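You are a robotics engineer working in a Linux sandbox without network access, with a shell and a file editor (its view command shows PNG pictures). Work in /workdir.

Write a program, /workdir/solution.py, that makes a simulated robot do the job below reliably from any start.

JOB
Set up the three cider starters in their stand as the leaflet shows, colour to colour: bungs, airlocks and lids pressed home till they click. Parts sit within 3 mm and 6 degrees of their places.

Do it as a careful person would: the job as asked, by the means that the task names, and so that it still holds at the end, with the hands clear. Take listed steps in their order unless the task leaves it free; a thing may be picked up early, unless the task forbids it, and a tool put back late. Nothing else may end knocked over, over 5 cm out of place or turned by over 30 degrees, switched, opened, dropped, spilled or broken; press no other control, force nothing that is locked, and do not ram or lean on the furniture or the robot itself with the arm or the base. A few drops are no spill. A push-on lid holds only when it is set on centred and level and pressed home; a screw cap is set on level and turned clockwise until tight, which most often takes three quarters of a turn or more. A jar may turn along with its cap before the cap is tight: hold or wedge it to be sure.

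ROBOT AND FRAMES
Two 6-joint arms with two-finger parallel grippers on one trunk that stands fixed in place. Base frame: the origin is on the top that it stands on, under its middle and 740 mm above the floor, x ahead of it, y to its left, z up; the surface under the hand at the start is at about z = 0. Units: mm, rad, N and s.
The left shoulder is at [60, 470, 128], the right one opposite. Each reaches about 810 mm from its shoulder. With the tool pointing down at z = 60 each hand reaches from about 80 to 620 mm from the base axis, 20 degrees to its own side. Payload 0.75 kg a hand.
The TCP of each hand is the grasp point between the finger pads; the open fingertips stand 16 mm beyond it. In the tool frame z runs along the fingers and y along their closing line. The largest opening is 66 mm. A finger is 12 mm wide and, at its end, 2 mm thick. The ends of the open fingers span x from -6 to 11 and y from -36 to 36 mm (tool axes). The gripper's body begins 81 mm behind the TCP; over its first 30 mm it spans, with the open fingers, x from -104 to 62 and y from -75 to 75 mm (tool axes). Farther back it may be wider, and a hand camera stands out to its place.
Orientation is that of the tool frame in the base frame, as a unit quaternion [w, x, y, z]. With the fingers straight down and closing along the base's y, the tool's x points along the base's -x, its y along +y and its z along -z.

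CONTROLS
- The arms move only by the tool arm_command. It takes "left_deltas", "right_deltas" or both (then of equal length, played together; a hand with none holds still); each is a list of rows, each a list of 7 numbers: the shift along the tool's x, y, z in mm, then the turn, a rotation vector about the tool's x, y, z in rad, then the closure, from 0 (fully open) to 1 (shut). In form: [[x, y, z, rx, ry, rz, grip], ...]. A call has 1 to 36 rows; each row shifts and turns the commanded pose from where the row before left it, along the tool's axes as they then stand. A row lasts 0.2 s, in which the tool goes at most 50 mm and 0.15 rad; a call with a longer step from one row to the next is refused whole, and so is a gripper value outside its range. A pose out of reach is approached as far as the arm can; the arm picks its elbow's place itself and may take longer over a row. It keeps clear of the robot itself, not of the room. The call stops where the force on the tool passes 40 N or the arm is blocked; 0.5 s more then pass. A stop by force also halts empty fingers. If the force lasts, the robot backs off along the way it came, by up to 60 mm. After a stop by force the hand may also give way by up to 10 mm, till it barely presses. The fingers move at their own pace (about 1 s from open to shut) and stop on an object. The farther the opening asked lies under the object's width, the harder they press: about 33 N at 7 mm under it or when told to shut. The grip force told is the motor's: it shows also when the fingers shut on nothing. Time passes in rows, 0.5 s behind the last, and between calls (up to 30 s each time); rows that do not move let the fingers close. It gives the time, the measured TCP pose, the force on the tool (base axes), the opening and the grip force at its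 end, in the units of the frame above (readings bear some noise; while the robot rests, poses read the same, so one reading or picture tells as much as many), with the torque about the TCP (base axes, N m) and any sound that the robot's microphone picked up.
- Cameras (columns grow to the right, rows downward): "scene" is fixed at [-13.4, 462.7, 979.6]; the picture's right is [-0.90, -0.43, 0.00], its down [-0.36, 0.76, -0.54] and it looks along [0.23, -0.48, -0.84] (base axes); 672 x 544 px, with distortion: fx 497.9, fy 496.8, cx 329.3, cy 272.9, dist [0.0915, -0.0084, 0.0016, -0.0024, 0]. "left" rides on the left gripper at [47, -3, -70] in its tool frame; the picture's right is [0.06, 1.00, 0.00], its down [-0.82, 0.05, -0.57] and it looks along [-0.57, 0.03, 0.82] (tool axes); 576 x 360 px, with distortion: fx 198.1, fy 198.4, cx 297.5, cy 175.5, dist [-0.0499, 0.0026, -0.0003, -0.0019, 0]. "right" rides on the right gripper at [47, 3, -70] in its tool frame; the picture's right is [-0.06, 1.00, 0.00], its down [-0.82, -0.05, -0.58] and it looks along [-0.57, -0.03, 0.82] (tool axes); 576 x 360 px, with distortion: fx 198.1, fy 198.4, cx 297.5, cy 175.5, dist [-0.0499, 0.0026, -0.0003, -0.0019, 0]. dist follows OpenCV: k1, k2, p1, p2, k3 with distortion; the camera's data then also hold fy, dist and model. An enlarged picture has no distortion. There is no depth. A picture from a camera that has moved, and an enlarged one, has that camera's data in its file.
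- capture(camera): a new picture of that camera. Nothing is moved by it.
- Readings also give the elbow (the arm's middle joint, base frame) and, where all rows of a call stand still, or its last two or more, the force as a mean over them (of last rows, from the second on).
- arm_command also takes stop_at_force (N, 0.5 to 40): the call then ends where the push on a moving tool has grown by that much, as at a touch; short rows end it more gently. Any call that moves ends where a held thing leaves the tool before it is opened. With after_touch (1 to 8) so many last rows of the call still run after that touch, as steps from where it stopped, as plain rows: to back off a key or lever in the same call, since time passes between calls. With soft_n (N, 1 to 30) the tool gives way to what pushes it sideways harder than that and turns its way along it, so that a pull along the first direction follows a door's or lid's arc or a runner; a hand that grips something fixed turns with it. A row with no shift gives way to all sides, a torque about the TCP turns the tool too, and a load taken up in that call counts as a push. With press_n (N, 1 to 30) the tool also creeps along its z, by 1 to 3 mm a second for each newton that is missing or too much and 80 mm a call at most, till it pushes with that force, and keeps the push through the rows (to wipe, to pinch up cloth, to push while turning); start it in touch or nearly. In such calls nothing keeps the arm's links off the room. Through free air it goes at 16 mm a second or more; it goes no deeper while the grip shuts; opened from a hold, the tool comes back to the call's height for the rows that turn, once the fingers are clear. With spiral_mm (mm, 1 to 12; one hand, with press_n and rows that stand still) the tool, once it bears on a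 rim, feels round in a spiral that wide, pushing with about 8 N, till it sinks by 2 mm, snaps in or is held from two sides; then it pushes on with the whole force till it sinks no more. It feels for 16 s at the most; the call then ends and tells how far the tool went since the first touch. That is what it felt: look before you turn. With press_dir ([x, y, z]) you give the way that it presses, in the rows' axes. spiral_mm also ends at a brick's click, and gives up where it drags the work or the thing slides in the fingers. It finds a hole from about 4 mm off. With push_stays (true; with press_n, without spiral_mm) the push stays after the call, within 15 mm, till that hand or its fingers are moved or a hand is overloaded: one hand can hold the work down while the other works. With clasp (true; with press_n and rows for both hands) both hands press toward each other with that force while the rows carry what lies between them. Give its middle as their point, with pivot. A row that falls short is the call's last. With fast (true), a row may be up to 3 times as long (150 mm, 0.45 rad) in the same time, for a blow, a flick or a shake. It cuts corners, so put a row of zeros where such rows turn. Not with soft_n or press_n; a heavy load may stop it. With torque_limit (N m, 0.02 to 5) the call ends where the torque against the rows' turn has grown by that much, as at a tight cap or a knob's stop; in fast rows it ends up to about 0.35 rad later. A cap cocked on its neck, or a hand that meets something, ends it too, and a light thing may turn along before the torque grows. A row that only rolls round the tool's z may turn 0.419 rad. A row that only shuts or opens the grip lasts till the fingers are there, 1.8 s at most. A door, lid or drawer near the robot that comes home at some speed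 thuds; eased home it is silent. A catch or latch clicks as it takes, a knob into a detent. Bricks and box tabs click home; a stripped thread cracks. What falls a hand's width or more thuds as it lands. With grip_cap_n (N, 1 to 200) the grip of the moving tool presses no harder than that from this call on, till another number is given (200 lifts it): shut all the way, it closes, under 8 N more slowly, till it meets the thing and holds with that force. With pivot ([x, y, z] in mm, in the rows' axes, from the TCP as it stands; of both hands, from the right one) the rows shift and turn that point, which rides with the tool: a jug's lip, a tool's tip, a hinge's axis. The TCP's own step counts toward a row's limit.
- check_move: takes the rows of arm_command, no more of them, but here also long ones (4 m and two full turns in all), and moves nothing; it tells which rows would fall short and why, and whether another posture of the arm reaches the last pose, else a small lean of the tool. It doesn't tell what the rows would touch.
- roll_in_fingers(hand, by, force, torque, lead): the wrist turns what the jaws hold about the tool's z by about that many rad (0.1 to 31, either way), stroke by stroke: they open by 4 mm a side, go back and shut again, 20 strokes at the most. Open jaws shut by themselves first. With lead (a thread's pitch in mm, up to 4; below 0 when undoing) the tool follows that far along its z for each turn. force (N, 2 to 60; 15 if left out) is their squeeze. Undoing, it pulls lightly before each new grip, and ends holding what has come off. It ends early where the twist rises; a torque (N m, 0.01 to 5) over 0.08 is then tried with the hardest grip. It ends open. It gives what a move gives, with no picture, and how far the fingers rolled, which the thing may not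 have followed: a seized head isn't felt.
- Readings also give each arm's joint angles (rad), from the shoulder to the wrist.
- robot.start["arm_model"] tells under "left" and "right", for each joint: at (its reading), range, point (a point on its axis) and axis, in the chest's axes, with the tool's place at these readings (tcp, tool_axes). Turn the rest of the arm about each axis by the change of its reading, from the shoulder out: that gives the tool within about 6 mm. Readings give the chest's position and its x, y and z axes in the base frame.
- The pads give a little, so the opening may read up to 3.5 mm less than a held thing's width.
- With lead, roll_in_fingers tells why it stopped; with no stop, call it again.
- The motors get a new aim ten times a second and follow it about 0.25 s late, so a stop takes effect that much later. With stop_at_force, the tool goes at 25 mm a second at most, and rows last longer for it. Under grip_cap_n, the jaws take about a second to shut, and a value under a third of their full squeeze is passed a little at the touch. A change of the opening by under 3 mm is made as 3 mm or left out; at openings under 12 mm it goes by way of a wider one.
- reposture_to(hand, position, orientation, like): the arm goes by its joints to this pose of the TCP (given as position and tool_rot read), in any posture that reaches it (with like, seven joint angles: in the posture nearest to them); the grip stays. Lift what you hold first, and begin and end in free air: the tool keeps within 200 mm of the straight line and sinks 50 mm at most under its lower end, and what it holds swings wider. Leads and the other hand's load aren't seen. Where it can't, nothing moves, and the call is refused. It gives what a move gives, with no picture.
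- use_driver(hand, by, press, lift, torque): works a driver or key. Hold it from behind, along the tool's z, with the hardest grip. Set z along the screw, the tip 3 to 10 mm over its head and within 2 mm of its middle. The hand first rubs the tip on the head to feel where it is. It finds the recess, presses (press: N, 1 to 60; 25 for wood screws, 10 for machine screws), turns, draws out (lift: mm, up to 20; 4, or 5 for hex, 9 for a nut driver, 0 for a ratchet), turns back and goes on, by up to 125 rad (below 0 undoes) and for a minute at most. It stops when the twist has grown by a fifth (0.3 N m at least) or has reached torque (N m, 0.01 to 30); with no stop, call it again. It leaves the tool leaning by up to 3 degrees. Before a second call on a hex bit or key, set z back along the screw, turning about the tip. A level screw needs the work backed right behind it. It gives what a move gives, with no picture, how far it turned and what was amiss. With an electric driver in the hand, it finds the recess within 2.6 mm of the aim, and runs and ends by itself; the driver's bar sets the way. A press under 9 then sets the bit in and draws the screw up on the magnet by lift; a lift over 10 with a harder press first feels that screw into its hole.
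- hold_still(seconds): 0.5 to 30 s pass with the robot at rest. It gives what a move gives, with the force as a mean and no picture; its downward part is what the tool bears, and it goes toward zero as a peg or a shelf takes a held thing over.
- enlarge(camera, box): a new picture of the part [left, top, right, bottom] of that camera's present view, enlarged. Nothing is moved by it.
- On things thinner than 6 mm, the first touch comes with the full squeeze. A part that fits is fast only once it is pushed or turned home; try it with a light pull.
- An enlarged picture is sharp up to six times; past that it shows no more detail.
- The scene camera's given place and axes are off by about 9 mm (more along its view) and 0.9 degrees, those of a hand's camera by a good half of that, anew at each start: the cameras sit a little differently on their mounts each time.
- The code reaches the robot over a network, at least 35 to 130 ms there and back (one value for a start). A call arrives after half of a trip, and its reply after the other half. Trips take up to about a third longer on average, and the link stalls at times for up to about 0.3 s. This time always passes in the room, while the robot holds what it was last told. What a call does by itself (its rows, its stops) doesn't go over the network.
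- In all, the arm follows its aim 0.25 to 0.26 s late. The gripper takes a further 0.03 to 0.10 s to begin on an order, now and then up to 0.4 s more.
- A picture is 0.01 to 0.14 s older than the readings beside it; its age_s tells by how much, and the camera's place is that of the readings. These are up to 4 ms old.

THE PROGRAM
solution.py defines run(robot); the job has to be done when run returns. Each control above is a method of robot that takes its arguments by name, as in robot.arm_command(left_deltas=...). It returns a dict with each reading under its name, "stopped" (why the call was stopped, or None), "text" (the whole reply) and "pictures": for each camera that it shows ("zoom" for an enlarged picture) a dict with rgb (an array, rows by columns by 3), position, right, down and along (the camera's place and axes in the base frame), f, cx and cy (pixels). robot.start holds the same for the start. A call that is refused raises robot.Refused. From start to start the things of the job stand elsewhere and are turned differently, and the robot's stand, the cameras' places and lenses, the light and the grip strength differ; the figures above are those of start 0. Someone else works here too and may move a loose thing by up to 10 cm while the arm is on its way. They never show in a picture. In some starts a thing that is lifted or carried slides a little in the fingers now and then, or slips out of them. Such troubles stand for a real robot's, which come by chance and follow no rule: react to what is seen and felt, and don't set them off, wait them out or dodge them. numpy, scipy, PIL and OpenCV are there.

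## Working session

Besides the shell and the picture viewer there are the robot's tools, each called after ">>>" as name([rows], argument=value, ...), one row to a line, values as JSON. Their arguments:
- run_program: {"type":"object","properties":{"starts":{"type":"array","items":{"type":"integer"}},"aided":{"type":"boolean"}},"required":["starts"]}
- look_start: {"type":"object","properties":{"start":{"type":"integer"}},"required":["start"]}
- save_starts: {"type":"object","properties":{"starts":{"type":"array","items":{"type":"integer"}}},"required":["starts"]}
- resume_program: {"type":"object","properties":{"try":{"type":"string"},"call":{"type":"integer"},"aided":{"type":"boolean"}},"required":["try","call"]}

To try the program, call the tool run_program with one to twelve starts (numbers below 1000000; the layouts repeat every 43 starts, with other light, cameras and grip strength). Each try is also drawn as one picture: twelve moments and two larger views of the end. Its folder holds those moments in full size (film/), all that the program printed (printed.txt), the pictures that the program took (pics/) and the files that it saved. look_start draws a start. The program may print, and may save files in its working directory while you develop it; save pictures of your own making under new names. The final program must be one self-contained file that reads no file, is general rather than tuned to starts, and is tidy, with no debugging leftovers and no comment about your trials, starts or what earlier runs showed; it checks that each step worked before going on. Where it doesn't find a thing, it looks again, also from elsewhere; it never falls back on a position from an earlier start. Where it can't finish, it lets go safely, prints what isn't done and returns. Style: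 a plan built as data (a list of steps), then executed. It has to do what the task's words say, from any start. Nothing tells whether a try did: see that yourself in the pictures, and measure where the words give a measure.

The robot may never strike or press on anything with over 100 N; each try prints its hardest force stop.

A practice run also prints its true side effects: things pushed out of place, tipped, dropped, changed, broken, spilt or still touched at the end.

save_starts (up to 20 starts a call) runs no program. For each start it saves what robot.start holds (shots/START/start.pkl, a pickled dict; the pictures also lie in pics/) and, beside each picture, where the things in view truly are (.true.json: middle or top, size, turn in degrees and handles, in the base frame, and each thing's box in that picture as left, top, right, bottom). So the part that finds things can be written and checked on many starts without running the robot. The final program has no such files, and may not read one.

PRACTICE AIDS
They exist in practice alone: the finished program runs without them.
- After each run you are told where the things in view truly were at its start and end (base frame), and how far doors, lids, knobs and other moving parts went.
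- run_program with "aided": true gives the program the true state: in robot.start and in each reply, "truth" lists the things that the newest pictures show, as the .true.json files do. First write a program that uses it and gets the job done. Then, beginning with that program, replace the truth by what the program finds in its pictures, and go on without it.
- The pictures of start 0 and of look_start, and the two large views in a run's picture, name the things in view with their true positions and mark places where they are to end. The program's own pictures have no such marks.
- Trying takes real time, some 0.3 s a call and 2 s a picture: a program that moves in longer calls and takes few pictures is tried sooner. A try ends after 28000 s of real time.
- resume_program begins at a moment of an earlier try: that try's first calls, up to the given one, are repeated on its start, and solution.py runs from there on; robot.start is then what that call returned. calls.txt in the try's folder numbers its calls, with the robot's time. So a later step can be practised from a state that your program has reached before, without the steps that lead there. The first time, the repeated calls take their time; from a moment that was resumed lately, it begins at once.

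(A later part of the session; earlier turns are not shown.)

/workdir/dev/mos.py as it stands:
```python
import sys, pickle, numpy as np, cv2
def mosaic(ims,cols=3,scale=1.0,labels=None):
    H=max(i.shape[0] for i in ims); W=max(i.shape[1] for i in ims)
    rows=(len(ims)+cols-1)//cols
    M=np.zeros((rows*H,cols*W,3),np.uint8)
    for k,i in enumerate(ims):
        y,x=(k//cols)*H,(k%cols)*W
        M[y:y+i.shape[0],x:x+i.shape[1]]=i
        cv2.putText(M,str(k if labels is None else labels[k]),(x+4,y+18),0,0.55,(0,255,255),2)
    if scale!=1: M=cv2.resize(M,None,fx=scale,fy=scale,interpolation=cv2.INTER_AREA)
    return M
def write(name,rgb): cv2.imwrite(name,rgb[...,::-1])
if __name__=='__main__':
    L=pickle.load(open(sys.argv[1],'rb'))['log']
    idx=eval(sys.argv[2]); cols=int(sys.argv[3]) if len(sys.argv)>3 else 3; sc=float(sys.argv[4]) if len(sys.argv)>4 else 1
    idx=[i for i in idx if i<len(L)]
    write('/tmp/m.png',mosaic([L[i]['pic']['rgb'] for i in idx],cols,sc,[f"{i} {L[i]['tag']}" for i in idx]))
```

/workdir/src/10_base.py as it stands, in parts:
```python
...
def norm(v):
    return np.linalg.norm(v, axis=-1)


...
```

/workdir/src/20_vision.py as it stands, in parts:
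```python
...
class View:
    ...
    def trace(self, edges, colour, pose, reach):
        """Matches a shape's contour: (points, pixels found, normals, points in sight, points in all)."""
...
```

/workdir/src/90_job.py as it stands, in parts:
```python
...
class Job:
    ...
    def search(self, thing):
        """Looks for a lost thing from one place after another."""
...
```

```bash
cd /workdir; cat > dev/post.py <<'E'
import re,glob,sys,numpy as np
from collections import defaultdict
S=defaultdict(list)
num=lambda s:np.array([float(x) for x in s.split()])
for f in sorted(sum((glob.glob('/workdir/runs/%s*/trace.txt'%a) for a in sys.argv[1:]),[])):
    run=f.split('/')[-2]; prev=''
    for l in open(f):
        m=re.search(r'see_held (\w+ )?(\w+) sup (\S+)/(\S+) w \S+ dG \[(.*?)\] \[(.*?)\] est-true \[(.*?)\] tilt (\d+)/(\S+)',l)
        if m and ' sink ' in prev:
            S[m[2]].append((float(m[3]),float(m[4]),np.linalg.norm(num(m[5])),int(m[8]),float(m[9]),run[-2:]+':'+l.split()[0]))
        if '!!' not in l: prev=l
for k,v in S.items():
    a=np.array([x[:5] for x in v]); print(k,len(v),'sup',np.percentile(a[:,0],[0,10,50]).round(2),'dG',np.percentile(a[:,2],[50,90,100]).round(1),'tilt',np.percentile(a[:,3],[50,90,100]))
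    print('   ',['%.2f/%.2f d%.1f t%d/%d %s'%x for x in v if x[2]>2.5 or x[3]>6 or x[4]>6])
E
python3 dev/post.py 025; for s in 44 46 47 50 52 53 54 56 58 60; do echo "== $s"; grep -B2 "RECOVER" runs/025_start$s/trace.txt | grep -v "^--" | cut -c1-170 | head -30; done
```

```text
bottle 36 sup [0.45 0.66 0.74] dG [0.5 1.  4.3] tilt [0. 1. 8.]
    ['0.54/0.65 d4.3 t8/1 43:129', '0.45/0.52 d0.0 t1/90 53:182']
bung 33 sup [0.83 0.86 0.91] dG [1.5 2.4 3.3] tilt [1. 2. 5.]
    ['0.98/0.98 d3.3 t2/0 47:209', '0.91/0.91 d3.0 t1/0 53:419', '0.93/0.93 d2.7 t2/0 60:272']
airlock 35 sup [0.32 0.45 0.52] dG [0.  0.  0.5] tilt [1. 1. 2.]
    ['0.50/0.62 d0.0 t1/176 60:443']
bell 60 sup [0.39 0.52 0.64] dG [ 1.2  7.2 16.7] tilt [ 4.5 25.1 46. ]
    ['0.57/0.81 d2.6 t26/1 43:608', '0.57/0.81 d2.2 t20/3 43:630', '0.75/0.87 d0.4 t8/2 43:645', '0.86/0.86 d1.2 t7/0 43:718', '0.52/0.98 d9.6 t11/1 44:596', '0.76/0.90 d2.3 t14/0 44:613', '0.72/0.92 d6.2 t19/1 46:707', '0.62/1.00 d16.7 t46/1 47:539', '0.87/0.87 d2.1 t7/1 47:564', '0.64/0.80 d7.2 t5/1 47:635', '0.60/0.86 d13.2 t34/2 48:635', '0.51/0.90 d10.4 t36/1 48:696', '0.62/0.83 d3.2 t25/1 48:792', '0.67/0.89 d7.5 t22/1 50:578', '0.77/0.93 d5.4 t19/0 50:664', '0.61/0.78 d5.2 t17/2 50:741', '0.58/0.79 d6.0 t18/0 50:758', '0.60/0.93 d6.6 t12/1 50:774', '0.65/0.78 d4.2 t13/1 50:790', '0.61/0.79 d6.2 t15/1 50:807', '0.56/0.79 d7.2 t33/0 50:832', '0.45/0.68 d0.0 t1/35 50:847', '0.65/0.86 d1.9 t18/1 53:787', '0.74/0.95 d4.8 t19/0 54:686', '0.88/0.88 d1.6 t10/0 54:740', '0.75/0.92 d5.1 t14/1 56:565', '0.58/0.96 d8.0 t23/1 56:701', '0.75/0.93 d6.9 t18/2 56:725', '0.76/0.90 d6.7 t22/1 56:739', '0.74/0.85 d1.8 t11/1 58:672', '0.61/0.79 d4.0 t29/1 60:728']
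lid 33 sup [0.59 0.71 0.77] dG [0.1 0.7 2.3] tilt [ 1.   3.6 10. ]
    ['0.59/0.92 d0.7 t10/9 53:928', '0.61/0.76 d0.0 t0/10 60:918']
== 44
 163 t 208 PUT red bottle red True left lean 12 12
 164 t 212     !! left stopped in row 11 (left hand): the held thing left the tool; the commanded pose is now the measured one None F [-4.1, 4.0, -4.2] w 0.0
 164 t 212 RECOVER stopped in row 11 (left hand): the held thing left the tool
 196 t 273   at left [147. 158. 118.] q [-1.1   0.38  1.63 -0.31  1.85 -0.48] miss [ 1.8  0.5 -1.8]
 198 t 273   see_held red bottle sup 0.67/0.67 w 54.5 dG [ 4.3 -0.8  1.6] [-1.  2. -0.] est-true [ 0.2 -0.2 -2.9] tilt 2/2 true [131. 164. 119.]
 198 t 273 RECOVER the red bottle slid in the fingers
 461 t 562 PICK green airlock green True
 464 t 571   at right [ 196. -385.   78.] q [ 0.07 -0.16  2.46  0.41  1.42  0.94] miss [-0.3  1.   0.9]
 465 t 571 RECOVER the green airlock has been moved
== 46
  88 t 156   at left [161. 138.  94.] q [-1.28  0.19  1.81  0.01  1.36  0.03] miss [ 0.6  1.5 -0.8]
  90 t 156   see_held bell sup 0.79/0.96 w 21.0 dG [-6.1  1.  -0.5] [ -4. -22.  -1.] est-true [ 2.1 -6.6 -0.9] tilt 23/0 true [159. 144.  71.]
  90 t 156 RECOVER the bell slid in the fingers
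  94 t 170   at left [429. 535.  92.] q [0.04 0.47 1.47 0.26 1.74 0.57] miss [ 2.4 -1.7 -3. ]
  96 t 170   see_held bell sup 0.58/1.00 w 21.0 dG [ 6.1 -1.   0.4] [ 4. 22.  1.] est-true [ 0.4  0.4 -0.1] tilt 22/22 true [414. 542.  72.]
  96 t 170 RECOVER the bell slid in the fingers
== 47
 498 t 558   at left [496. 130.  91.] q [-0.66  0.6   1.15  0.01  1.2   0.  ] miss [-0.8 -1.9 -5.8]
 500 t 558   see_part bell sup 0.00/0.00 moved [0. 0. 0.] est-true [26.3 51.   0. ] tilt 0/0 true [470.  83.  17.]
 500 t 558 RECOVER the bell is not where it was
 538 t 594     sink 2.9 push 0 off [ 1.2 -1.  28.4] [-0.   0.   0.2] Fz 4.9 
 539 t 594   see_held bell sup 0.62/1.00 w 21.1 dG [  1.4   0.5 -16.6] [  1. -46.  -0.] est-true [ 1.4  5.3 17.8] tilt 46/1 true [364.  98. 189.]
 540 t 595 RECOVER the left hand would have to turn too far
 546 t 611   at left [424. 561.  69.] q [ 0.24  0.56  1.4   0.01  1.79 -0.04] miss [-3.1 -0.2 -3. ]
 548 t 611   see_held bell sup 0.41/1.00 w 21.1 dG [-1.4 -0.5 16.8] [-1. 46.  0.] est-true [ 0.5  1.1 -0.6] tilt 46/46 true [406. 558.  56.]
 548 t 611 RECOVER the bell slid in the fingers
 646 t 704   at left [385. 276. 246.] q [-0.55 -0.37  2.05  0.04  0.74 -0.06] miss [ 0.   1.4 -2.2]
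 647 t 704   see_starter red airlock sup -1.00/-1.00 moved [0. 0. 0.] est-true [ 1.  -0.1  1. ] tilt 0/0 true [389. 286. 157.]
 647 t 704 RECOVER no clear way for the left arm
== 50
 664 t 797   see_held bell sup 0.77/0.93 w 20.7 dG [ 1.5  0.2 -5.2] [  0. -19.  -0.] est-true [-1.8 -2.9  6.3] tilt 19/0 true [370. -56. 194.]
 666 t 803     !! right stopped in row 22 (right hand): the force on the tool passed its limit at 43 N (the readings are from after the stop); the commanded pose is now t
 666 t 803 RECOVER stopped in row 22 (right hand): the force on the tool passed its limit at 43 N (the readings are from after the stop)
 675 t 821   see_held bell sup 0.27/1.00 w 19.9 dG [0. 0. 0.] [0. 0. 0.] est-true [-1.5 -5.5 -4.8] tilt 0/52 true [373. -51. 256.]
 677 t 821   see_starter red airlock sup 0.21/0.21 moved [0. 0. 0.] est-true [-0.8 -1.9  2.5] tilt 0/0 true [371. -55. 157.]
 677 t 821 RECOVER the red airlock does not sit as it should
 700 t 872   at right [ 421. -560.   96.] q [-0.14  0.38  1.56 -0.16  1.59  2.72] miss [ 0.  -1.2 -1.5]
 702 t 872   see_part bell sup 0.37/0.37 moved [0. 0. 0.] est-true [10.5 -7.5  7. ] tilt 0/90 true [ 410. -548.   10.]
 702 t 872 RECOVER the bell is not where it was
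 806 t 989     sink 1.8 push 0 off [ 1.1  0.4 30.5] [ 0.2 -0.1 -0.3] Fz 1.8 
 807 t 989   see_held bell sup 0.61/0.79 w 21.1 dG [-6.2  0.4 -0.6] [ 1. 15. -1.] est-true [2.8 1.5 6.7] tilt 15/1 true [371. -56. 197.]
 808 t 991 RECOVER the bell does not go in
 814 t1012   at right [372. -70. 269.] q [ 0.72 -0.    1.82  1.14  0.59 -1.36] miss [1.3 0.3 1.9]
 816 t1012   see_held bell sup 0.46/0.97 w 21.1 dG [ 6.1 -0.5  0.5] [ -1. -14.   1.] est-true [-0.6 -1.   2.1] tilt 14/14 true [372. -57. 247.]
 816 t1012 RECOVER the bell slid in the fingers
 853 t1046   see_held bell sup 0.40/0.96 w 21.1 dG [ 8.9 -0.1  1.5] [ -1. -35.   1.] est-true [-0.7 -1.1  2.3] tilt 35/34 true [370. -55. 204.]
 855 t1046   see_starter red airlock sup 0.92/0.92 moved [ 0.2  0.5 -0.1] est-true [-0.3 -1.   1.4] tilt 0/0 true [370. -55. 157.]
 855 t1046 RECOVER the right hand would have to turn too far
 908 t1115     white None
 908 t1115   see_starter bell sup 0.72/0.72 moved [0. 0. 0.] est-true [ 0.2 -0.6  2.6] tilt 0/0 true [369. -55. 165.]
 908 t1115 RECOVER the bell is out of sight
== 52
 156 t 190     descend 0 miss [-0.2  0.3  0.7] [-0.  -0.   0.1]
 159 t 194     !! left stopped in row 4 (left hand): the held thing left the tool; the commanded pose is now the measured one None F [1.0, -0.8, 0.8] w 0.0
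 159 t 194 RECOVER stopped in row 4 (left hand): the held thing left the tool
 221 t 338   at left [497. 359. 275.] q [-0.33 -0.1   1.67  0.19  0.9   2.63] miss [ 0.2 -0.9  3.1]
 223 t 338   spot green bottle sup 0.26/0.35 lost
 223 t 338 RECOVER the green bottle is nowhere to be seen
 287 t 483   at left [261. 301. 287.] q [-1.14 -0.42  1.9   0.56  1.59 -1.7 ] miss [-2.   0.7 -1.3]
 288 t 483   spot green bottle sup -1.00/-1.00 lost
 288 t 483 RECOVER the green bottle is nowhere to be seen
 345 t 609   at right [213.   9. 243.] q [0.95 0.36 1.23 0.82 1.5  1.37] miss [ 3.   1.5 -5.1]
 349 t 609   spot green bottle sup 0.24/0.29 lost
 349 t 609 RECOVER the green bottle is nowhere to be seen
 403 t 740   at left [371. 577. 267.] q [ 0.57  0.07  1.44 -0.45  1.91  1.45] miss [ 0.3  1.1 -2.8]
 404 t 740   spot green bottle sup -1.00/-1.00 lost
 404 t 740 RECOVER the green bottle is nowhere to be seen
 460 t 865   at left [424. 408. 277.] q [-0.38  0.08  1.36  0.38  1.77  1.83] miss [-1.3 -1.1 -2.5]
 461 t 865   spot green bottle sup -1.00/-1.00 lost
 461 t 865 RECOVER the green bottle is nowhere to be seen
 515 t 972   at left [283. 276. 249.] q [-0.83 -0.17  1.7   0.14  1.65  1.44] miss [-1.   0.8 -3.3]
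 517 t 972   spot green bottle sup 0.30/0.70 lost
 517 t 972 RECOVER the green bottle is nowhere to be seen
 575 t1110   at right [ 440. -159.  252.] q [ 0.74  0.23  1.23 -0.16  1.39 -2.1 ] miss [-0.9  2.  -3.7]
 577 t1110   spot green bottle sup 0.74/0.74 lost
 577 t1110 RECOVER the green bottle is nowhere to be seen
 634 t1236   at left [387. 131. 282.] q [-0.6   0.56  0.67 -0.6   2.   -1.05] miss [-1.   0.8 -2.7]
 636 t1236   spot green bottle sup 0.36/0.48 lost
 636 t1236 RECOVER the green bottle is nowhere to be seen
 689 t1343   at left [175. 121. 266.] q [-1.5  -0.13  1.67  0.43  1.39  1.91] miss [-2.6  2.  -0.3]
 690 t1343   spot green bottle sup -1.00/-1.00 lost
 690 t1343 RECOVER the green bottle is nowhere to be seen
== 53
 182 t 216   see_held green bottle sup 0.45/0.52 w 0.0 dG [0. 0. 0.] [0. 0. 0.] est-true [ -27.3 -371.9   38.9] tilt 1/90 true [335. 434.  28.]
 187 t 221   see_starter green bottle sup 0.19/0.19 moved [0. 0. 0.] est-true [ -29.  -368.7   40.7] tilt 0/90 true [335. 434.  28.]
 187 t 221 RECOVER the green bottle does not sit as it should
 195 t 242   at left [315.  66. 179.] q [-1.03  0.43  1.14  0.05  1.59 -1.24] miss [ 2.6  0.7 -1.9]
 196 t 242   see_starter green bottle sup 0.21/0.21 moved [0. 0. 0.] est-true [ -29.7 -368.6   33. ] tilt 0/90 true [335. 434.  28.]
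 196 t 242 RECOVER the green bottle does not sit as it should
 249 t 348   at left [292. 318. 249.] q [-0.4  -0.59  2.13 -0.26  1.15 -2.13] miss [-3.   0.4  1.1]
 252 t 348   spot green bottle sup 0.17/0.30 lost
 252 t 348 RECOVER the green bottle is nowhere to be seen
 278 t 410   at left [341. 444.  84.] q [ 0.31  0.2   2.06 -0.58  1.51 -0.62] miss [0.9 3.7 1.3]
 280 t 410   see_part green bottle sup 0.41/0.51 moved [0. 0. 0.] est-true [-0.1  0.5 -3.1] tilt 93/90 true [335. 434.  28.]
 280 t 410 RECOVER the green bottle is not where it was
 375 t 547   at left [275. 506.  87.] q [ 0.17 -0.5   2.55  0.01  0.89  0.18] miss [-2.5  1.8  0.9]
 377 t 547   see_part yellow bung sup 0.00/0.00 moved [0. 0. 0.] est-true [ 60.9 -42.7  -2. ] tilt 0/64 true [213. 548.  15.]
 377 t 547 RECOVER the yellow bung is not where it was
 787 t 992   see_held bell sup 0.65/0.86 w 21.1 dG [ 0.2  0.1 -1.9] [ -1. -18.   0.] est-true [ 0.7 -0.6  1.3] tilt 18/1 true [211.  65. 194.]
 789 t 998     !! right stopped in row 23 (right hand): the force on the tool passed its limit at 54 N (the readings are from after the stop); the commanded pose is now t
 789 t 998 RECOVER stopped in row 23 (right hand): the force on the tool passed its limit at 54 N (the readings are from after the stop)
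 795 t1010   at right [142. -36.  94.] q [ 1.37  0.27  1.68  0.03  1.11 -0.18] miss [ 2.3 -1.2  1.1]
 797 t1010   see_held bell sup 0.37/1.00 w 20.1 dG [  3.4  -0.1 -13.1] [ 0. 46. -1.] est-true [0.7 0.8 0.9] tilt 47/49 true [136. -46.  84.]
 797 t1010 RECOVER the bell slid in the fingers
 823 t1032     white None
 823 t1032   see_starter bell sup 0.69/0.69 moved [0. 0. 0.] est-true [ 1.1  0.8 -1.3] tilt 0/0 true [211.  67. 165.]
 823 t1032 RECOVER the bell is out of sight
== 54
 386 t 437   at left [205.  36.  75.] q [-1.22  0.75  1.   -0.07  1.83 -0.07] miss [0.3 0.2 0.1]
 388 t 437   see_part yellow airlock sup 0.57/0.57 moved [0. 0. 0.] est-true [-9.9 -5.6 -0. ] tilt 90/90 true [212.  44.  17.]
 388 t 437 RECOVER the yellow airlock is not where it was
 430 t 488     sink 1.0 push 10 off [-0.3  1.1 -0.3] [0.  0.9 0.5] Fz 17.3 snap
 435 t 492   see_starter yellow airlock sup 0.44/0.44 moved [0. 0. 0.] est-true [ 0.1 -1.2  0.8] tilt 0/0 true [384. 246. 157.]
 435 t 492 RECOVER the yellow airlock does not sit as it should
== 56
 700 t 770     sink 1.0 push 0 off [-0.8  1.2 27.5] [ 0.2  0.  -0.2] Fz 4.5 
 701 t 770   see_held bell sup 0.58/0.96 w 20.7 dG [ 2.1 -0.4 -7.7] [ -2. -23.   0.] est-true [-1.2  2.8  6.8] tilt 23/1 true [339. 108. 194.]
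 704 t 777 RECOVER the left arm cannot get there
 708 t 787   at left [425. 380.  85.] q [-0.23  0.27  1.71 -0.02  1.38  0.01] miss [-3.3  1.4  2.3]
 710 t 787   see_held bell sup 0.59/0.95 w 20.7 dG [-1.5  0.4  6.6] [ 2. 21. -0.] est-true [-0.   0.3  1.2] tilt 22/23 true [410. 383.  66.]
 710 t 787 RECOVER the bell slid in the fingers
== 58
 413 t 472   at right [ 356. -107.   74.] q [ 0.9   0.46  1.45 -0.04  1.24  2.43] miss [-1.8  1.8 -3. ]
 415 t 472   see_part green airlock sup 0.00/0.00 moved [0. 0. 0.] est-true [ 57.8 -49.3   0. ] tilt 90/90 true [302. -62.  17.]
 415 t 472 RECOVER the green airlock is not where it was
 849 t 982   at left [358.  21. 263.] q [-0.97  0.36  1.03 -0.05  1.29  0.11] miss [-0.8  2.1  5.1]
 851 t 982   see_held red lid sup 0.73/0.98 w 39.6 dG [ 1.4 -0.1  4.1] [-0.  1.  0.] est-true [ 0.  -0.5  1.1] tilt 0/0 true [362.  16. 244.]
 851 t 982 RECOVER the red lid slid in the fingers
== 60
 159 t 211 PUT red bottle red True left lean -12 -11
 160 t 214     !! left stopped in row 4 (left hand): the held thing left the tool; the commanded pose is now the measured one None F [1.3, -2.5, 0.6] w 0.0
 160 t 214 RECOVER stopped in row 4 (left hand): the held thing left the tool
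 456 t 533   at left [412.  88. 236.] q [-0.82  0.46  0.9   0.02  1.57 -0.04] miss [ 1.2 -2.4 -6.2]
 457 t 533   see_starter yellow airlock sup 0.16/0.16 moved [0. 0. 0.] est-true [151.5  31.3 142.5] tilt 0/90 true [263.  65.  17.]
 457 t 533 RECOVER the yellow airlock does not sit as it should
 482 t 569     !! left stopped in row 2 (left hand): the force on the tool passed its limit at 45 N (the readings are from after the stop); the commanded pose is now the 
 487 t 574   see_starter yellow airlock sup 0.28/0.28 moved [0. 0. 0.] est-true [153.   31.4   0. ] tilt 90/90 true [263.  65.  17.]
 487 t 574 RECOVER the yellow airlock does not sit as it should
 623 t 722   see_held red airlock sup 1.00/1.00 w 31.9 dG [ 0.8 -0.7 -0.7] [ 0.  0. -0.] est-true [-0.9  0.2  0.5] tilt 90/90 true [ 306. -483.   71.]
 623 t 722 PUT red airlock red True right lean 78 78
 625 t 733 RECOVER the right arm cannot get there
 728 t 837   see_held bell sup 0.61/0.79 w 20.5 dG [ 0.   0.4 -4. ] [  2. -29.  -1.] est-true [-2.5 -0.8  5.4] tilt 29/1 true [406.   2. 192.]
 730 t 842     !! right stopped in row 18 (right hand): the force on the tool passed its limit at 49 N (the readings are from after the stop); the commanded pose is now t
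 730 t 842 RECOVER stopped in row 18 (right hand): the force on the tool passed its limit at 49 N (the readings are from after the stop)
 736 t 858   at right [ 430. -478.   87.] q [-0.06  0.18  1.82  0.11  1.16 -0.06] miss [0.8 3.4 1.5]
 738 t 858   see_held bell sup 1.00/1.00 w 20.5 dG [-4.8 -0.2  7.6] [-3.  6.  0.] est-true [0.4 0.5 1.7] tilt 7/8 true [ 435. -472.   64.]
 738 t 858 RECOVER the bell slid in the fingers
 844 t 975     descend 28 miss [-0.1 -0.3 -0.7] [0.1 0.  0.4]
 846 t 976   see_part yellow lid sup 0.00/0.00 moved [0. 0. 0.] est-true [83.9 -5.9 -0.5] tilt 1/0 true [ 252. -229.    6.]
 846 t 976 RECOVER the yellow lid is not where it was
```

```bash
cd /workdir; p(){ echo "== $1"; awk -v a=$2 -v b=$3 '$1>=a && $1<=b' runs/025_start$1/trace.txt | cut -c1-175; }; p 44 145 200; p 52 145 175; p 53 150 187; p 60 140 175;
```

```text
== 44
 146 t 194   see_starter green bottle sup 0.84/0.84 moved [ 1.6 -0.1  0.7] est-true [1.1 0.3 0.8] tilt 0/0 true [424.  83.  69.]
 146 t 194 PICK red bottle red True
 149 t 198   at left [225. 174. 186.] q [-1.05 -0.18  1.94 -0.    1.21  0.36] miss [1.  1.4 9.1]
 151 t 198   see_part red bottle sup 0.81/0.81 moved [ 0.7 -0.3  0.7] est-true [ 0.9 -0.3  0.9] tilt 0/0 true [217. 177.  61.]
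 154 t 202     descend 28 miss [-0.2  0.6  0.1] [ 0.  -0.3 -0. ]
 156 t 202   see_part red bottle sup 0.82/0.82 moved [-0.2  0.2  0. ] est-true [ 0.7 -0.2  0.9] tilt 0/0 true [217. 177.  61.]
 158 t 204     descend 0 miss [-0.8  0.4  0.4] [ 0.1  0.1 -0.3]
 163 t 208   see_held red bottle sup 0.76/0.76 w 33.7 dG [-0.1  0.3 -0.6] [-0.  0.  0.] est-true [0.5 0.3 0.8] tilt 1/1 true [216. 177. 114.]
 163 t 208 PUT red bottle red True left lean 12 12
 164 t 212     !! left stopped in row 11 (left hand): the held thing left the tool; the commanded pose is now the measured one None F [-4.1, 4.0, -4.2] w 0.0
 164 t 212 RECOVER stopped in row 11 (left hand): the held thing left the tool
 170 t 218 SEARCH red bottle
 172 t 224   at left [368. 173. 275.] q [-1.06  0.21  1.27  0.68  1.72  2.  ] miss [-0.1 -0.3  0.2]
 174 t 224   spot red bottle sup 0.79/0.79 est-true [-0.9 -0.4 -0.6] tilt 90/90 true [251. 144.  28.]
 174 t 224 PICK red bottle red True
 177 t 243   at left [254. 143.  91.] q [-1.43  0.23  1.98  0.92  1.24 -2.04] miss [-0.   2.9  1.8]
 179 t 243   see_part red bottle sup 0.61/0.62 moved [ 5.5  2.6 -1.2] est-true [ 4.6  2.3 -1.8] tilt 90/90 true [251. 144.  28.]
 184 t 248     descend 28 miss [ 0.5 -0.1 -0. ] [-0.  -0.   0.3]
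 186 t 249   see_part red bottle sup 0.68/0.70 moved [0.5 0.3 0.7] est-true [ 5.1  2.6 -1.1] tilt 90/90 true [251. 144.  28.]
 188 t 251     descend 0 miss [-0.4  0.2  0.3] [ 0.3  0.  -0.1]
 193 t 256   see_held red bottle sup 0.61/0.61 w 54.5 dG [-1.1  0.  -0.4] [1. 0. 1.] est-true [ 5.5  2.1 -0.1] tilt 90/90 true [250. 144.  79.]
 193 t 256 PUT red bottle red True left lean -45 -45
 196 t 273   at left [147. 158. 118.] q [-1.1   0.38  1.63 -0.31  1.85 -0.48] miss [ 1.8  0.5 -1.8]
 198 t 273   see_held red bottle sup 0.67/0.67 w 54.5 dG [ 4.3 -0.8  1.6] [-1.  2. -0.] est-true [ 0.2 -0.2 -2.9] tilt 2/2 true [131. 164. 119.]
 198 t 273 RECOVER the red bottle slid in the fingers
 200 t 275 PUT red bottle red True left lean -45 -43
== 52
 146 t 184   at left [499. 124. 177.] q [-0.69  0.6   0.86  0.01  1.45 -0.09] miss [-1.2  2.6  1.7]
 148 t 184   see_part green bottle sup 0.73/0.73 moved [ 0.5 -0.   0.6] est-true [0.2 0.  0.7] tilt 0/0 true [498. 117.  61.]
 151 t 187     descend 28 miss [ 0.7 -0.2  0.4] [0.3 0.2 0.1]
 153 t 188   see_part green bottle sup 0.72/0.72 moved [0.1 0.4 0.3] est-true [0.3 0.4 0.9] tilt 1/0 true [498. 117.  61.]
 156 t 190     descend 0 miss [-0.2  0.3  0.7] [-0.  -0.   0.1]
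 159 t 194     !! left stopped in row 4 (left hand): the held thing left the tool; the commanded pose is now the measured one None F [1.0, -0.8, 0.8] w 0.0
 159 t 194 RECOVER stopped in row 4 (left hand): the held thing left the tool
 165 t 200 SEARCH green bottle
 167 t 204   at left [315. 173. 278.] q [-0.98 -0.22  1.75  0.23  1.08 -0.39] miss [-0.8 -0.4  2.6]
 169 t 204   spot green bottle sup 0.37/0.43 lost
 171 t 213   at left [495. 243. 269.] q [-0.29  0.27  1.18 -0.53  1.42 -2.25] miss [ 0.6  0.3 -3.8]
 175 t 213   spot green bottle sup 0.69/0.73 lost
== 53
 151 t 190   at left [269. 369. 177.] q [-0.47 -0.41  2.15  0.05  1.41  0.1 ] miss [ 0.6 -2.5  0.7]
 153 t 190   see_part green bottle sup 0.82/0.82 moved [ 0.9 -0.   0.9] est-true [ 0.4 -0.1  1. ] tilt 0/0 true [263. 374.  61.]
 155 t 193     descend 28 miss [-0.4 -0.8 -0.4] [ 0.   0.3 -0. ]
 157 t 194   see_part green bottle sup 0.79/0.79 moved [ 0.1  0.2 -0.2] est-true [0.5 0.  0.8] tilt 0/0 true [263. 374.  61.]
 159 t 196     descend 0 miss [-0.6  0.6 -0.4] [-0.1 -0.3  0.1]
 163 t 200     !! left stopped in row 1 (left hand): the held thing left the tool; the commanded pose is now the measured one None F [-0.6, 0.5, -1.7] w 0.0
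 164 t 200   see_held green bottle sup 0.07/0.19 w 0.0 dG [0. 0. 0.] [0. 0. 0.] est-true [-61.9 -63.3  87.4] tilt 0/90 true [326. 438.  28.]
 164 t 200 PUT green bottle green True left lean 0 0
 166 t 206   at left [311.  63. 167.] q [-1.03  0.45  1.14  0.03  1.59 -0.45] miss [ -1.1  -0.5 -12.3]
 168 t 206   see_held green bottle sup 0.37/0.44 w 0.0 dG [0. 0. 0.] [0. 0. 0.] est-true [ -31.4 -368.7   80.1] tilt 1/90 true [335. 434.  28.]
 170 t 206   see_stand sup 0.95/0.95 est-true [ 0.1 -0.8 -0.3] tilt 0/0 true [306.  70.  16.]
 175 t 211     descend 27 miss [ 0.1  0.6 -0.1] [ 0.3  0.4 -0.1]
 176 t 212     sink 6.0 push 2 off [-0.8 -1.4 20. ] [-0.1  0.2 -0.1] Fz 5.6 
 177 t 213     sink 6.0 push 2 off [ 0.1 -2.9 13.1] [ 0.   0.3 -0.1] Fz 5.1 
 178 t 214     sink 6.0 push 2 off [ 1.7 -2.5  6.9] [-0.3 -0.  -0. ] Fz 2.2 
 179 t 214     sink 6.0 push 2 off [ 1.8 -3.   2.5] [-0.7 -0.2  0. ] Fz 2.6 
 180 t 215     sink 5.5 push 2 off [ 1.7 -2.5 -1.6] [-0.7 -0.2  0. ] Fz 0.8 
 181 t 216     sink 1.4 push 2 off [ 1.5 -2.5 -1.8] [-0.7 -0.2  0. ] Fz 1.6 
 182 t 216   see_held green bottle sup 0.45/0.52 w 0.0 dG [0. 0. 0.] [0. 0. 0.] est-true [ -27.3 -371.9   38.9] tilt 1/90 true [335. 434.  28.]
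 187 t 221   see_starter green bottle sup 0.19/0.19 moved [0. 0. 0.] est-true [ -29.  -368.7   40.7] tilt 0/90 true [335. 434.  28.]
 187 t 221 RECOVER the green bottle does not sit as it should
== 60
 143 t 196   see_starter yellow bottle sup 0.73/0.73 moved [-0.1  0.6  1.2] est-true [ 0.2 -0.5  0.4] tilt 0/0 true [416.  96.  69.]
 143 t 196 PICK red bottle red True
 146 t 201   at left [228. 196. 176.] q [-1.01  0.02  1.73  0.02  1.58  0.03] miss [-2.   0.1  0.5]
 148 t 201   see_part red bottle sup 0.92/0.92 moved [ 0.3 -0.8  0.1] est-true [ 0.5 -0.3  0.3] tilt 0/0 true [233. 201.  61.]
 150 t 204     descend 28 miss [ 1.  -0.2 -0.3] [ 0.  -0.1  0.1]
 152 t 205   see_part red bottle sup 0.92/0.92 moved [ 0.  -0.2  0.2] est-true [ 0.5 -0.6  0.5] tilt 1/0 true [233. 201.  61.]
 154 t 206     descend 0 miss [-0.1 -0.6  0.7] [ 0.1 -0.1 -0.1]
 159 t 211   see_held red bottle sup 0.88/0.88 w 33.5 dG [0.6 0.2 0.2] [-0.  1. -0.] est-true [-0.2 -0.1  0.5] tilt 1/1 true [233. 202. 112.]
 159 t 211 PUT red bottle red True left lean -12 -11
 160 t 214     !! left stopped in row 4 (left hand): the held thing left the tool; the commanded pose is now the measured one None F [1.3, -2.5, 0.6] w 0.0
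 160 t 214 RECOVER stopped in row 4 (left hand): the held thing left the tool
 166 t 220 SEARCH red bottle
 168 t 226   at left [222.  45. 253.] q [-1.43  0.32  1.14  0.56  1.68  1.27] miss [-1.1  1.1  0.5]
 170 t 226   spot red bottle sup 0.83/0.83 est-true [-0.8 -0.8  0. ] tilt 0/0 true [232. 185.  61.]
 170 t 226 PICK red bottle red True
 173 t 236   at left [230. 179. 175.] q [-1.03  0.08  1.67  0.    1.59 -0.07] miss [ 1.7 -0.1 -0.5]
 175 t 236   see_part red bottle sup 0.90/0.90 moved [ 0.3 -0.3  0.2] est-true [-0.5 -1.1  0.2] tilt 0/0 true [232. 185.  61.]
```

```bash
cd /workdir; p(){ echo "== $1"; awk -v a=$2 -v b=$3 '$1>=a && $1<=b' runs/025_start$1/trace.txt | cut -c1-175; }; p 60 395 475; cat dev/fits.py dev/lib.py
```

```text
== 60
 395 t 454     sink 6.0 push 0 off [-0.6  0.7  3.6] [ 0.1 -0.   0.4] Fz 3.9 
 396 t 455     sink 1.0 push 4 off [-0.6 -0.5 -0.5] [-0.6  0.5  0.3] Fz -0.3 
 397 t 455     sink 1.0 push 7 off [-1.4 -1.6 -0.3] [-0.5  0.4  0.3] Fz 8.9 
 398 t 456     sink 1.0 push 10 off [-1.8 -2.3 -0.5] [-0.4  0.3  0.4] Fz 15.1 
 399 t 457     sink 1.0 push 14 off [-2.2 -2.8 -1. ] [-0.5  0.4  0.4] Fz 17.0 
 400 t 458     sink 1.0 push 18 off [-2.4 -2.8 -1. ] [-0.6  0.5  0.4] Fz 22.0 
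 401 t 459     !! right None snap F [6.2, 9.0, 28.1] w 18.0
 401 t 459     sink 1.0 push 21 off [-3.1 -3.3 -1.8] [-0.8  0.4  0.5] Fz 28.1 snap
 406 t 463   see_starter red bung sup 1.00/1.00 moved [-0.2  0.8 -1.3] est-true [-0.2  1.3  1.2] tilt 0/0 true [397. -95. 131.]
 406 t 463 PICK yellow airlock yellow True
 409 t 479   at right [ 518. -364.   75.] q [-0.01  0.6   1.32  0.61  1.43  1.09] miss [ 0.8 -0.2  0.1]
 411 t 479   see_part yellow airlock sup 0.68/0.68 moved [0.4 1.1 0.9] est-true [-7.4 18.   0.9] tilt 90/90 true [ 532. -369.   17.]
 412 t 481     descend 28 miss [-0.8  0.6 -0.2] [-0.2 -0.  -0.2]
 414 t 481   see_part yellow airlock sup 0.67/0.67 moved [-0.1 -0.4 -0.3] est-true [-7.6 17.6  0.7] tilt 89/90 true [ 532. -369.   17.]
 416 t 483     descend 0 miss [0.3 0.  0.4] [ 0.1 -0.1  0.1]
 421 t 487   see_held yellow airlock sup 0.53/0.59 w 32.2 dG [0. 0. 0.] [0. 0. 0.] est-true [-7.4 17.6  1.1] tilt 89/90 true [ 531. -370.   68.]
 421 t 487 PUT yellow airlock yellow True right lean 55 55
 424 t 499   at right [406.  91. 225.] q [ 1.16  0.62  0.95 -0.67  0.81  0.93] miss [-4.   0.1  3.2]
 426 t 499   see_held yellow airlock sup 0.70/0.70 w 32.2 dG [-0.1  0.4 -0.5] [-0. -2.  0.] est-true [ -1.6  -0.4 -17.9] tilt 2/179 true [413.  96. 236.]
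 432 t 504     descend 27 miss [-0.   2.2  3.9] [0.7 0.  0. ]
 435 t 505   see_starter yellow bung sup 0.99/0.99 moved [-1.5  0.4  1.5] est-true [-1.5  0.3  2.5] tilt 0/0 true [416.  96. 131.]
 440 t 510     descend 23 miss [ 0.6 -0.3 -0.4] [-0.5 -0.   0.1]
 441 t 510     sink 6.0 push 2 off [-0.7 -1.6 10.9] [-0.6  1.  -0.2] Fz 4.1 
 442 t 512     sink 6.0 push 2 off [-3.2  0.5  1.4] [-0.4  1.2 -0.3] Fz 3.8 
 443 t 512   see_held yellow airlock sup 0.50/0.62 w 32.2 dG [0. 0. 0.] [0. 0. 0.] est-true [ -1.8  -0.3 -17.1] tilt 1/176 true [413.  97. 178.]
 444 t 513     sink 1.4 push 0 off [-1.1  0.7  3.9] [-0.2  0.3 -0.5] Fz -1.0 
 445 t 514     sink 1.0 push 4 off [-2.5 -0.2  1.6] [ 0.4  1.3 -0.8] Fz 3.2 
 446 t 515     sink 1.0 push 7 off [-3.8 -2.3  0.6] [ 0.7  2.1 -1.1] Fz 8.1 
 447 t 516     sink 1.0 push 10 off [-4.5 -3.  -0.4] [ 0.7  3.2 -1.1] Fz 14.9 
 448 t 517     sink 1.0 push 14 off [-5.6 -3.  -1.1] [ 1.4  4.3 -1.3] Fz 22.4 
 451 t 521     !! right None thud F [-8.2, -17.5, -5.1] w 50.5
 452 t 522 FINISH yellow airlock
 456 t 533   at left [412.  88. 236.] q [-0.82  0.46  0.9   0.02  1.57 -0.04] miss [ 1.2 -2.4 -6.2]
 457 t 533   see_starter yellow airlock sup 0.16/0.16 moved [0. 0. 0.] est-true [151.5  31.3 142.5] tilt 0/90 true [263.  65.  17.]
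 457 t 533 RECOVER the yellow airlock does not sit as it should
 459 t 534 SEARCH stand
 462 t 542   at right [ 413. -110.  280.] q [0.58 0.49 0.8  0.62 1.69 1.4 ] miss [-2.9 -3.3 -2.1]
 463 t 542 FINISH yellow airlock
 467 t 554   at left [415.  92. 241.] q [-0.75  0.52  0.79 -0.14  1.68  0.78] miss [4.6 1.5 1.9]
 471 t 558     descend 1 miss [-0.3  0.3 -0.7] [-0.1  0.1 -0.1]
 473 t 560     sink 1.0 push 0 off [ 0.3 -0.1  1. ] [-0.2 -0.1 -0.1] Fz -5.9 
 474 t 561     sink 1.0 push 4 off [ 0.4  2.7 -4.2] [ 0.7  0.1 -0.1] Fz 4.1 
 475 t 562     sink 1.0 push 7 off [ -0.8   5.4 -11.5] [ 1.5  0.4 -0.1] Fz 3.5 
# usage: fits.py RUN "cond(i,tag)" cols scale [nofit] -> /tmp/m.png ; draws last fit on each picture
import sys; sys.path.insert(0,'/workdir/dev')
from lib import *
ims=[]
for run in sys.argv[1].split(','):
    D=loadlog('/workdir/runs/'+run); L=D['log']
    for i,e in enumerate(L):
        if not e['reply'].get('pictures'): continue
        tag=e['tag']; zoom=e['name']=='enlarge'
        if not eval(sys.argv[2]): continue
        pic=list(e['reply']['pictures'].values())[0]; im=np.array(pic['rgb']).copy()
        if e.get('fits') and len(sys.argv)<6:
            f=max(e['fits'],key=lambda f:f['support']); v=View(pic,f['light']); v.pose=f['pose']
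            draw(im,v,[Edge(*x) for x in f['edges']],f['colour'],f['fit'])
        cv2.putText(im,'%s %d %s'%(run[4:],i+1,tag),(4,14),0,0.5,(0,0,255),1)
        ims.append(im)
print(len(ims))
s=float(sys.argv[4]); cols=int(sys.argv[3])
ims=[cv2.resize(i,(int(576*s),int(360*s)),interpolation=cv2.INTER_AREA) for i in ims[:24]]
while len(ims)%cols: ims.append(ims[0]*0)
cv2.imwrite('/tmp/m.png',np.vstack([np.hstack(ims[k:k+cols]) for k in range(0,len(ims),cols)])[...,::-1])
import sys, pickle, glob, time, numpy as np, cv2
sys.path.insert(0,'/workdir/dev')
from mos import mosaic, write
for _f in sorted(glob.glob('/workdir/src/*.py')):
    exec(compile(open(_f).read(),_f,'exec'))
class FakeRobot:
    def __init__(s,start): s.start=start
def load(path):
    D=pickle.load(open(path,'rb')); robot=FakeRobot(D['start'])
    arms={h:Arm(robot,h) for h in HANDS}; views=[]
    for e in D['log']:
        v=View(e['pic']); a=arms[e['cam']]
        v.arm,v.q,v.tag,v.opening=a,e['q'],e['tag'],e['w']; v.pose=a.camera_pose(v.q); views.append(v)
    return robot,arms,views
def inkpic(v):
    im=np.zeros(v.rgb.shape,np.float32)
    for n,c in dict(table=(70,60,40),wood=(120,60,0),dark=(0,0,90),white=(255,255,255),red=(255,0,0),green=(0,255,0),yellow=(255,255,0)).items():
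        w=v.ink[n][...,None]/255.; im=im*(1-w)+w*np.array(c)
    return im.astype(np.uint8)
def truth_list(start):
    out=[]
    for t in start['truth']:
        n=t['name']; w=n.split()
        kind={'bottle stand':'stand','float bell':'bell','airlock holder':'holder','leaflet':'leaflet'}.get(n) or {'bottle':'bottle','bung':'bung','airlock':'airlock','lid':'lid'}[w[-1]]
        out.append((kind,w[0] if w[0] in COLOURS else ('white' if kind=='bell' else None),t))
    return out
def draw(im,v,edges,colour,pose,c=(255,0,255),S=1):
    for ink,pts,px,nr,keep in v.contour(edges,colour,pose):
        for p in px[keep]: cv2.circle(im,tuple(np.round((p+.5)*S-.5).astype(int)),0 if S==1 else 1,c,-1)
def load_cal(path):
    r,arms,V=load(path+'/log.pkl'); C=pickle.load(open(path+'/cal.pkl','rb'))
    for h,a in arms.items(): a.errors=C['errors'][h]
    for v in V: v.pose=v.arm.camera_pose(v.q)
    return r,arms,V,C['G']
exec(open('/workdir/dev/rec.py').read())
class Replay:
    """plays back a recorded log"""
    class Refused(Exception): pass
        D=loadlog(path); s.start=D['start']; s.log=D['log']; s.i=0; s.D=D
    def __getattr__(s,name):
        def f(**k):
            if name=='arm_command':
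                j=s.i
                while j<len(s.log)-1 and s.log[j]['name']==name: j+=1
                while s.log[j]['name']!=name: j-=1
                return s.log[j]['reply']
            while s.log[s.i]['name']!=name: s.i+=1
            s.i+=1; return s.log[s.i-1]['reply']
        return f
def logview(L,i,light=None):
    e=L[i]
    if e['name']=='enlarge' and light is None:
        k=max(k for k in range(i) if L[k]['name']=='capture'); light=View(list(L[k]['reply']['pictures'].values())[0]).light
    v=View(list(e['reply']['pictures'].values())[0],light); v.pose=e['pose']; return v
def loadlog(path):
    D=pickle.load(open(path+'/log.pkl','rb'))
    for e in D['log']:
        for p in e['reply'].get('pictures',{}).values():
            if 'jpg' in p: p['rgb']=cv2.imdecode(p.pop('jpg'),cv2.IMREAD_COLOR)
    return D
def cached(path):
    C=pickle.load(open(path,'rb')); V=[View(p) for p in C['pics']]
    for v,p in zip(V,C['poses']): v.pose=p
    return V,[(k,c,place(inverse(C['G']),np.array([t['centre']],float))[0],t) for k,c,t in C['T']]
def wrap(a): return (a+np.pi)%(2*np.pi)-np.pi
```

```bash
cd /workdir; export OMP_NUM_THREADS=1 OPENBLAS_NUM_THREADS=1; awk '$1>=165 && $1<=290' runs/025_start52/trace.txt | cut -c1-110 | head -60; python3 dev/fits.py 025_start52 "165<=i<=205" 4 0.66
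```

```text
 165 t 200 SEARCH green bottle
 167 t 204   at left [315. 173. 278.] q [-0.98 -0.22  1.75  0.23  1.08 -0.39] miss [-0.8 -0.4  2.6]
 169 t 204   spot green bottle sup 0.37/0.43 lost
 171 t 213   at left [495. 243. 269.] q [-0.29  0.27  1.18 -0.53  1.42 -2.25] miss [ 0.6  0.3 -3.8]
 175 t 213   spot green bottle sup 0.69/0.73 lost
 178 t 232   at left [381. 269. 283.] q [-0.74  0.18  1.19  0.33  1.9   1.67] miss [ 0.8 -1.2  0.4]
 179 t 232   spot green bottle sup -1.00/-1.00 lost
 181 t 236   at left [215. 406. 266.] q [ 0.07 -0.86  2.17 -0.4   1.55  1.41] miss [-0.2  2.9  2.5]
 185 t 236   spot green bottle sup 0.28/0.30 lost
 187 t 250   at left [290.  76. 260.] q [-1.03  0.07  1.43 -0.06  1.23  2.82] miss [-1.7 -1.8 -2.6]
 189 t 250   spot green bottle sup 0.27/0.37 lost
 192 t 264   at left [334. 205. 300.] q [-1.03  0.19  1.18  0.52  1.92 -1.72] miss [ 1.9 -1.2  0.4]
 193 t 264   spot green bottle sup -1.00/-1.00 lost
 196 t 274   at right [ 478. -157.  247.] q [ 0.63  0.29  1.17 -0.    1.3  -2.39] miss [ 1.1  0.6 -8.2]
 198 t 274   spot green bottle sup 0.70/0.78 lost
 201 t 290   at left [361. 306. 270.] q [-0.86 -0.11  1.68  0.62  1.57  1.76] miss [-0.3 -0.3 -0.9]
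 203 t 290   spot green bottle sup 0.21/0.33 lost
 206 t 306   at right [ 484. -152.  246.] q [ 0.65  0.4   0.99 -0.06  1.47 -2.59] miss [-0.  -1.  -4.1]
 208 t 306   spot green bottle sup 0.75/0.79 lost
 210 t 312   at right [228.  17. 243.] q [ 1.24  0.22  1.32 -0.05  1.17 -2.35] miss [-1.4 -1.9  0.8]
 213 t 312   spot green bottle sup 0.26/0.37 lost
 216 t 330   at left [250. 154. 292.] q [-1.32  0.04  1.4   0.52  1.73  1.94] miss [-1.1 -0.1 -1.5]
 219 t 330   spot green bottle sup 0.31/0.46 lost
 221 t 338   at left [497. 359. 275.] q [-0.33 -0.1   1.67  0.19  0.9   2.63] miss [ 0.2 -0.9  3.1]
 223 t 338   spot green bottle sup 0.26/0.35 lost
 223 t 338 RECOVER the green bottle is nowhere to be seen
 225 t 342 SEARCH green bottle
 227 t 344   at left [415. 175. 258.] q [-0.8   0.17  1.29  0.21  1.39  1.86] miss [ 1.3 -1.6 -3.2]
 230 t 344   spot green bottle sup 0.83/0.84 lost
 232 t 351   at left [426. 127. 297.] q [-0.91  0.46  0.73  0.37  1.75  1.44] miss [0.3 0.4 0.6]
 236 t 351   spot green bottle sup 0.35/0.59 lost
 239 t 366   at left [398. 230. 215.] q [-0.46 -0.    1.68 -0.38  1.19 -1.66] miss [0.4 1.9 2.1]
 241 t 366   spot green bottle sup 0.33/0.45 lost
 244 t 380   at left [310. -23. 265.] q [-1.26  0.51  0.8   0.4   1.49  2.24] miss [-0.9 -1.5 -2.9]
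 248 t 380   spot green bottle sup 0.21/0.29 lost
 251 t 401   at right [424. -33. 253.] q [ 0.96  0.27  1.31 -0.38  0.91 -2.16] miss [ 0.1 -1.  -4.9]
 253 t 401   spot green bottle sup 0.36/0.62 lost
 256 t 413   at left [380. 265. 259.] q [-0.38  0.31  1.15 -0.44  2.02 -0.49] miss [ 0.6  0.2 -5.2]
 257 t 413   spot green bottle sup -1.00/-1.00 lost
 259 t 417   at left [357. 186. 304.] q [-0.99  0.12  1.23  0.46  1.69 -1.13] miss [-2.2 -0.2  3. ]
 262 t 417   spot green bottle sup 0.50/0.50 lost
 264 t 426   at left [419. 322. 252.] q [-0.09  0.07  1.52 -0.63  1.58 -1.25] miss [ 2.6  1.  -0.9]
 266 t 426   spot green bottle sup 0.42/0.46 lost
 268 t 432   at left [309. 277. 284.] q [-0.77 -0.43  1.88  0.15  1.23 -1.17] miss [-1.2 -0.6  3.5]
 272 t 432   spot green bottle sup 0.32/0.43 lost
 274 t 447   at left [383. 207. 271.] q [-1.01  0.07  1.5   0.69  1.47  1.89] miss [ 0.3 -1.1 -3.9]
 277 t 447   spot green bottle sup 0.31/0.41 lost
 280 t 465   at right [377. -89. 246.] q [ 0.98  0.11  1.5  -0.35  1.06 -2.14] miss [-2.  -0.8 -2.1]
 284 t 465   spot green bottle sup 0.16/0.30 lost
 287 t 483   at left [261. 301. 287.] q [-1.14 -0.42  1.9   0.56  1.59 -1.7 ] miss [-2.   0.7 -1.3]
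 288 t 483   spot green bottle sup -1.00/-1.00 lost
 288 t 483 RECOVER the green bottle is nowhere to be seen
 290 t 485 SEARCH green bottle
18
```

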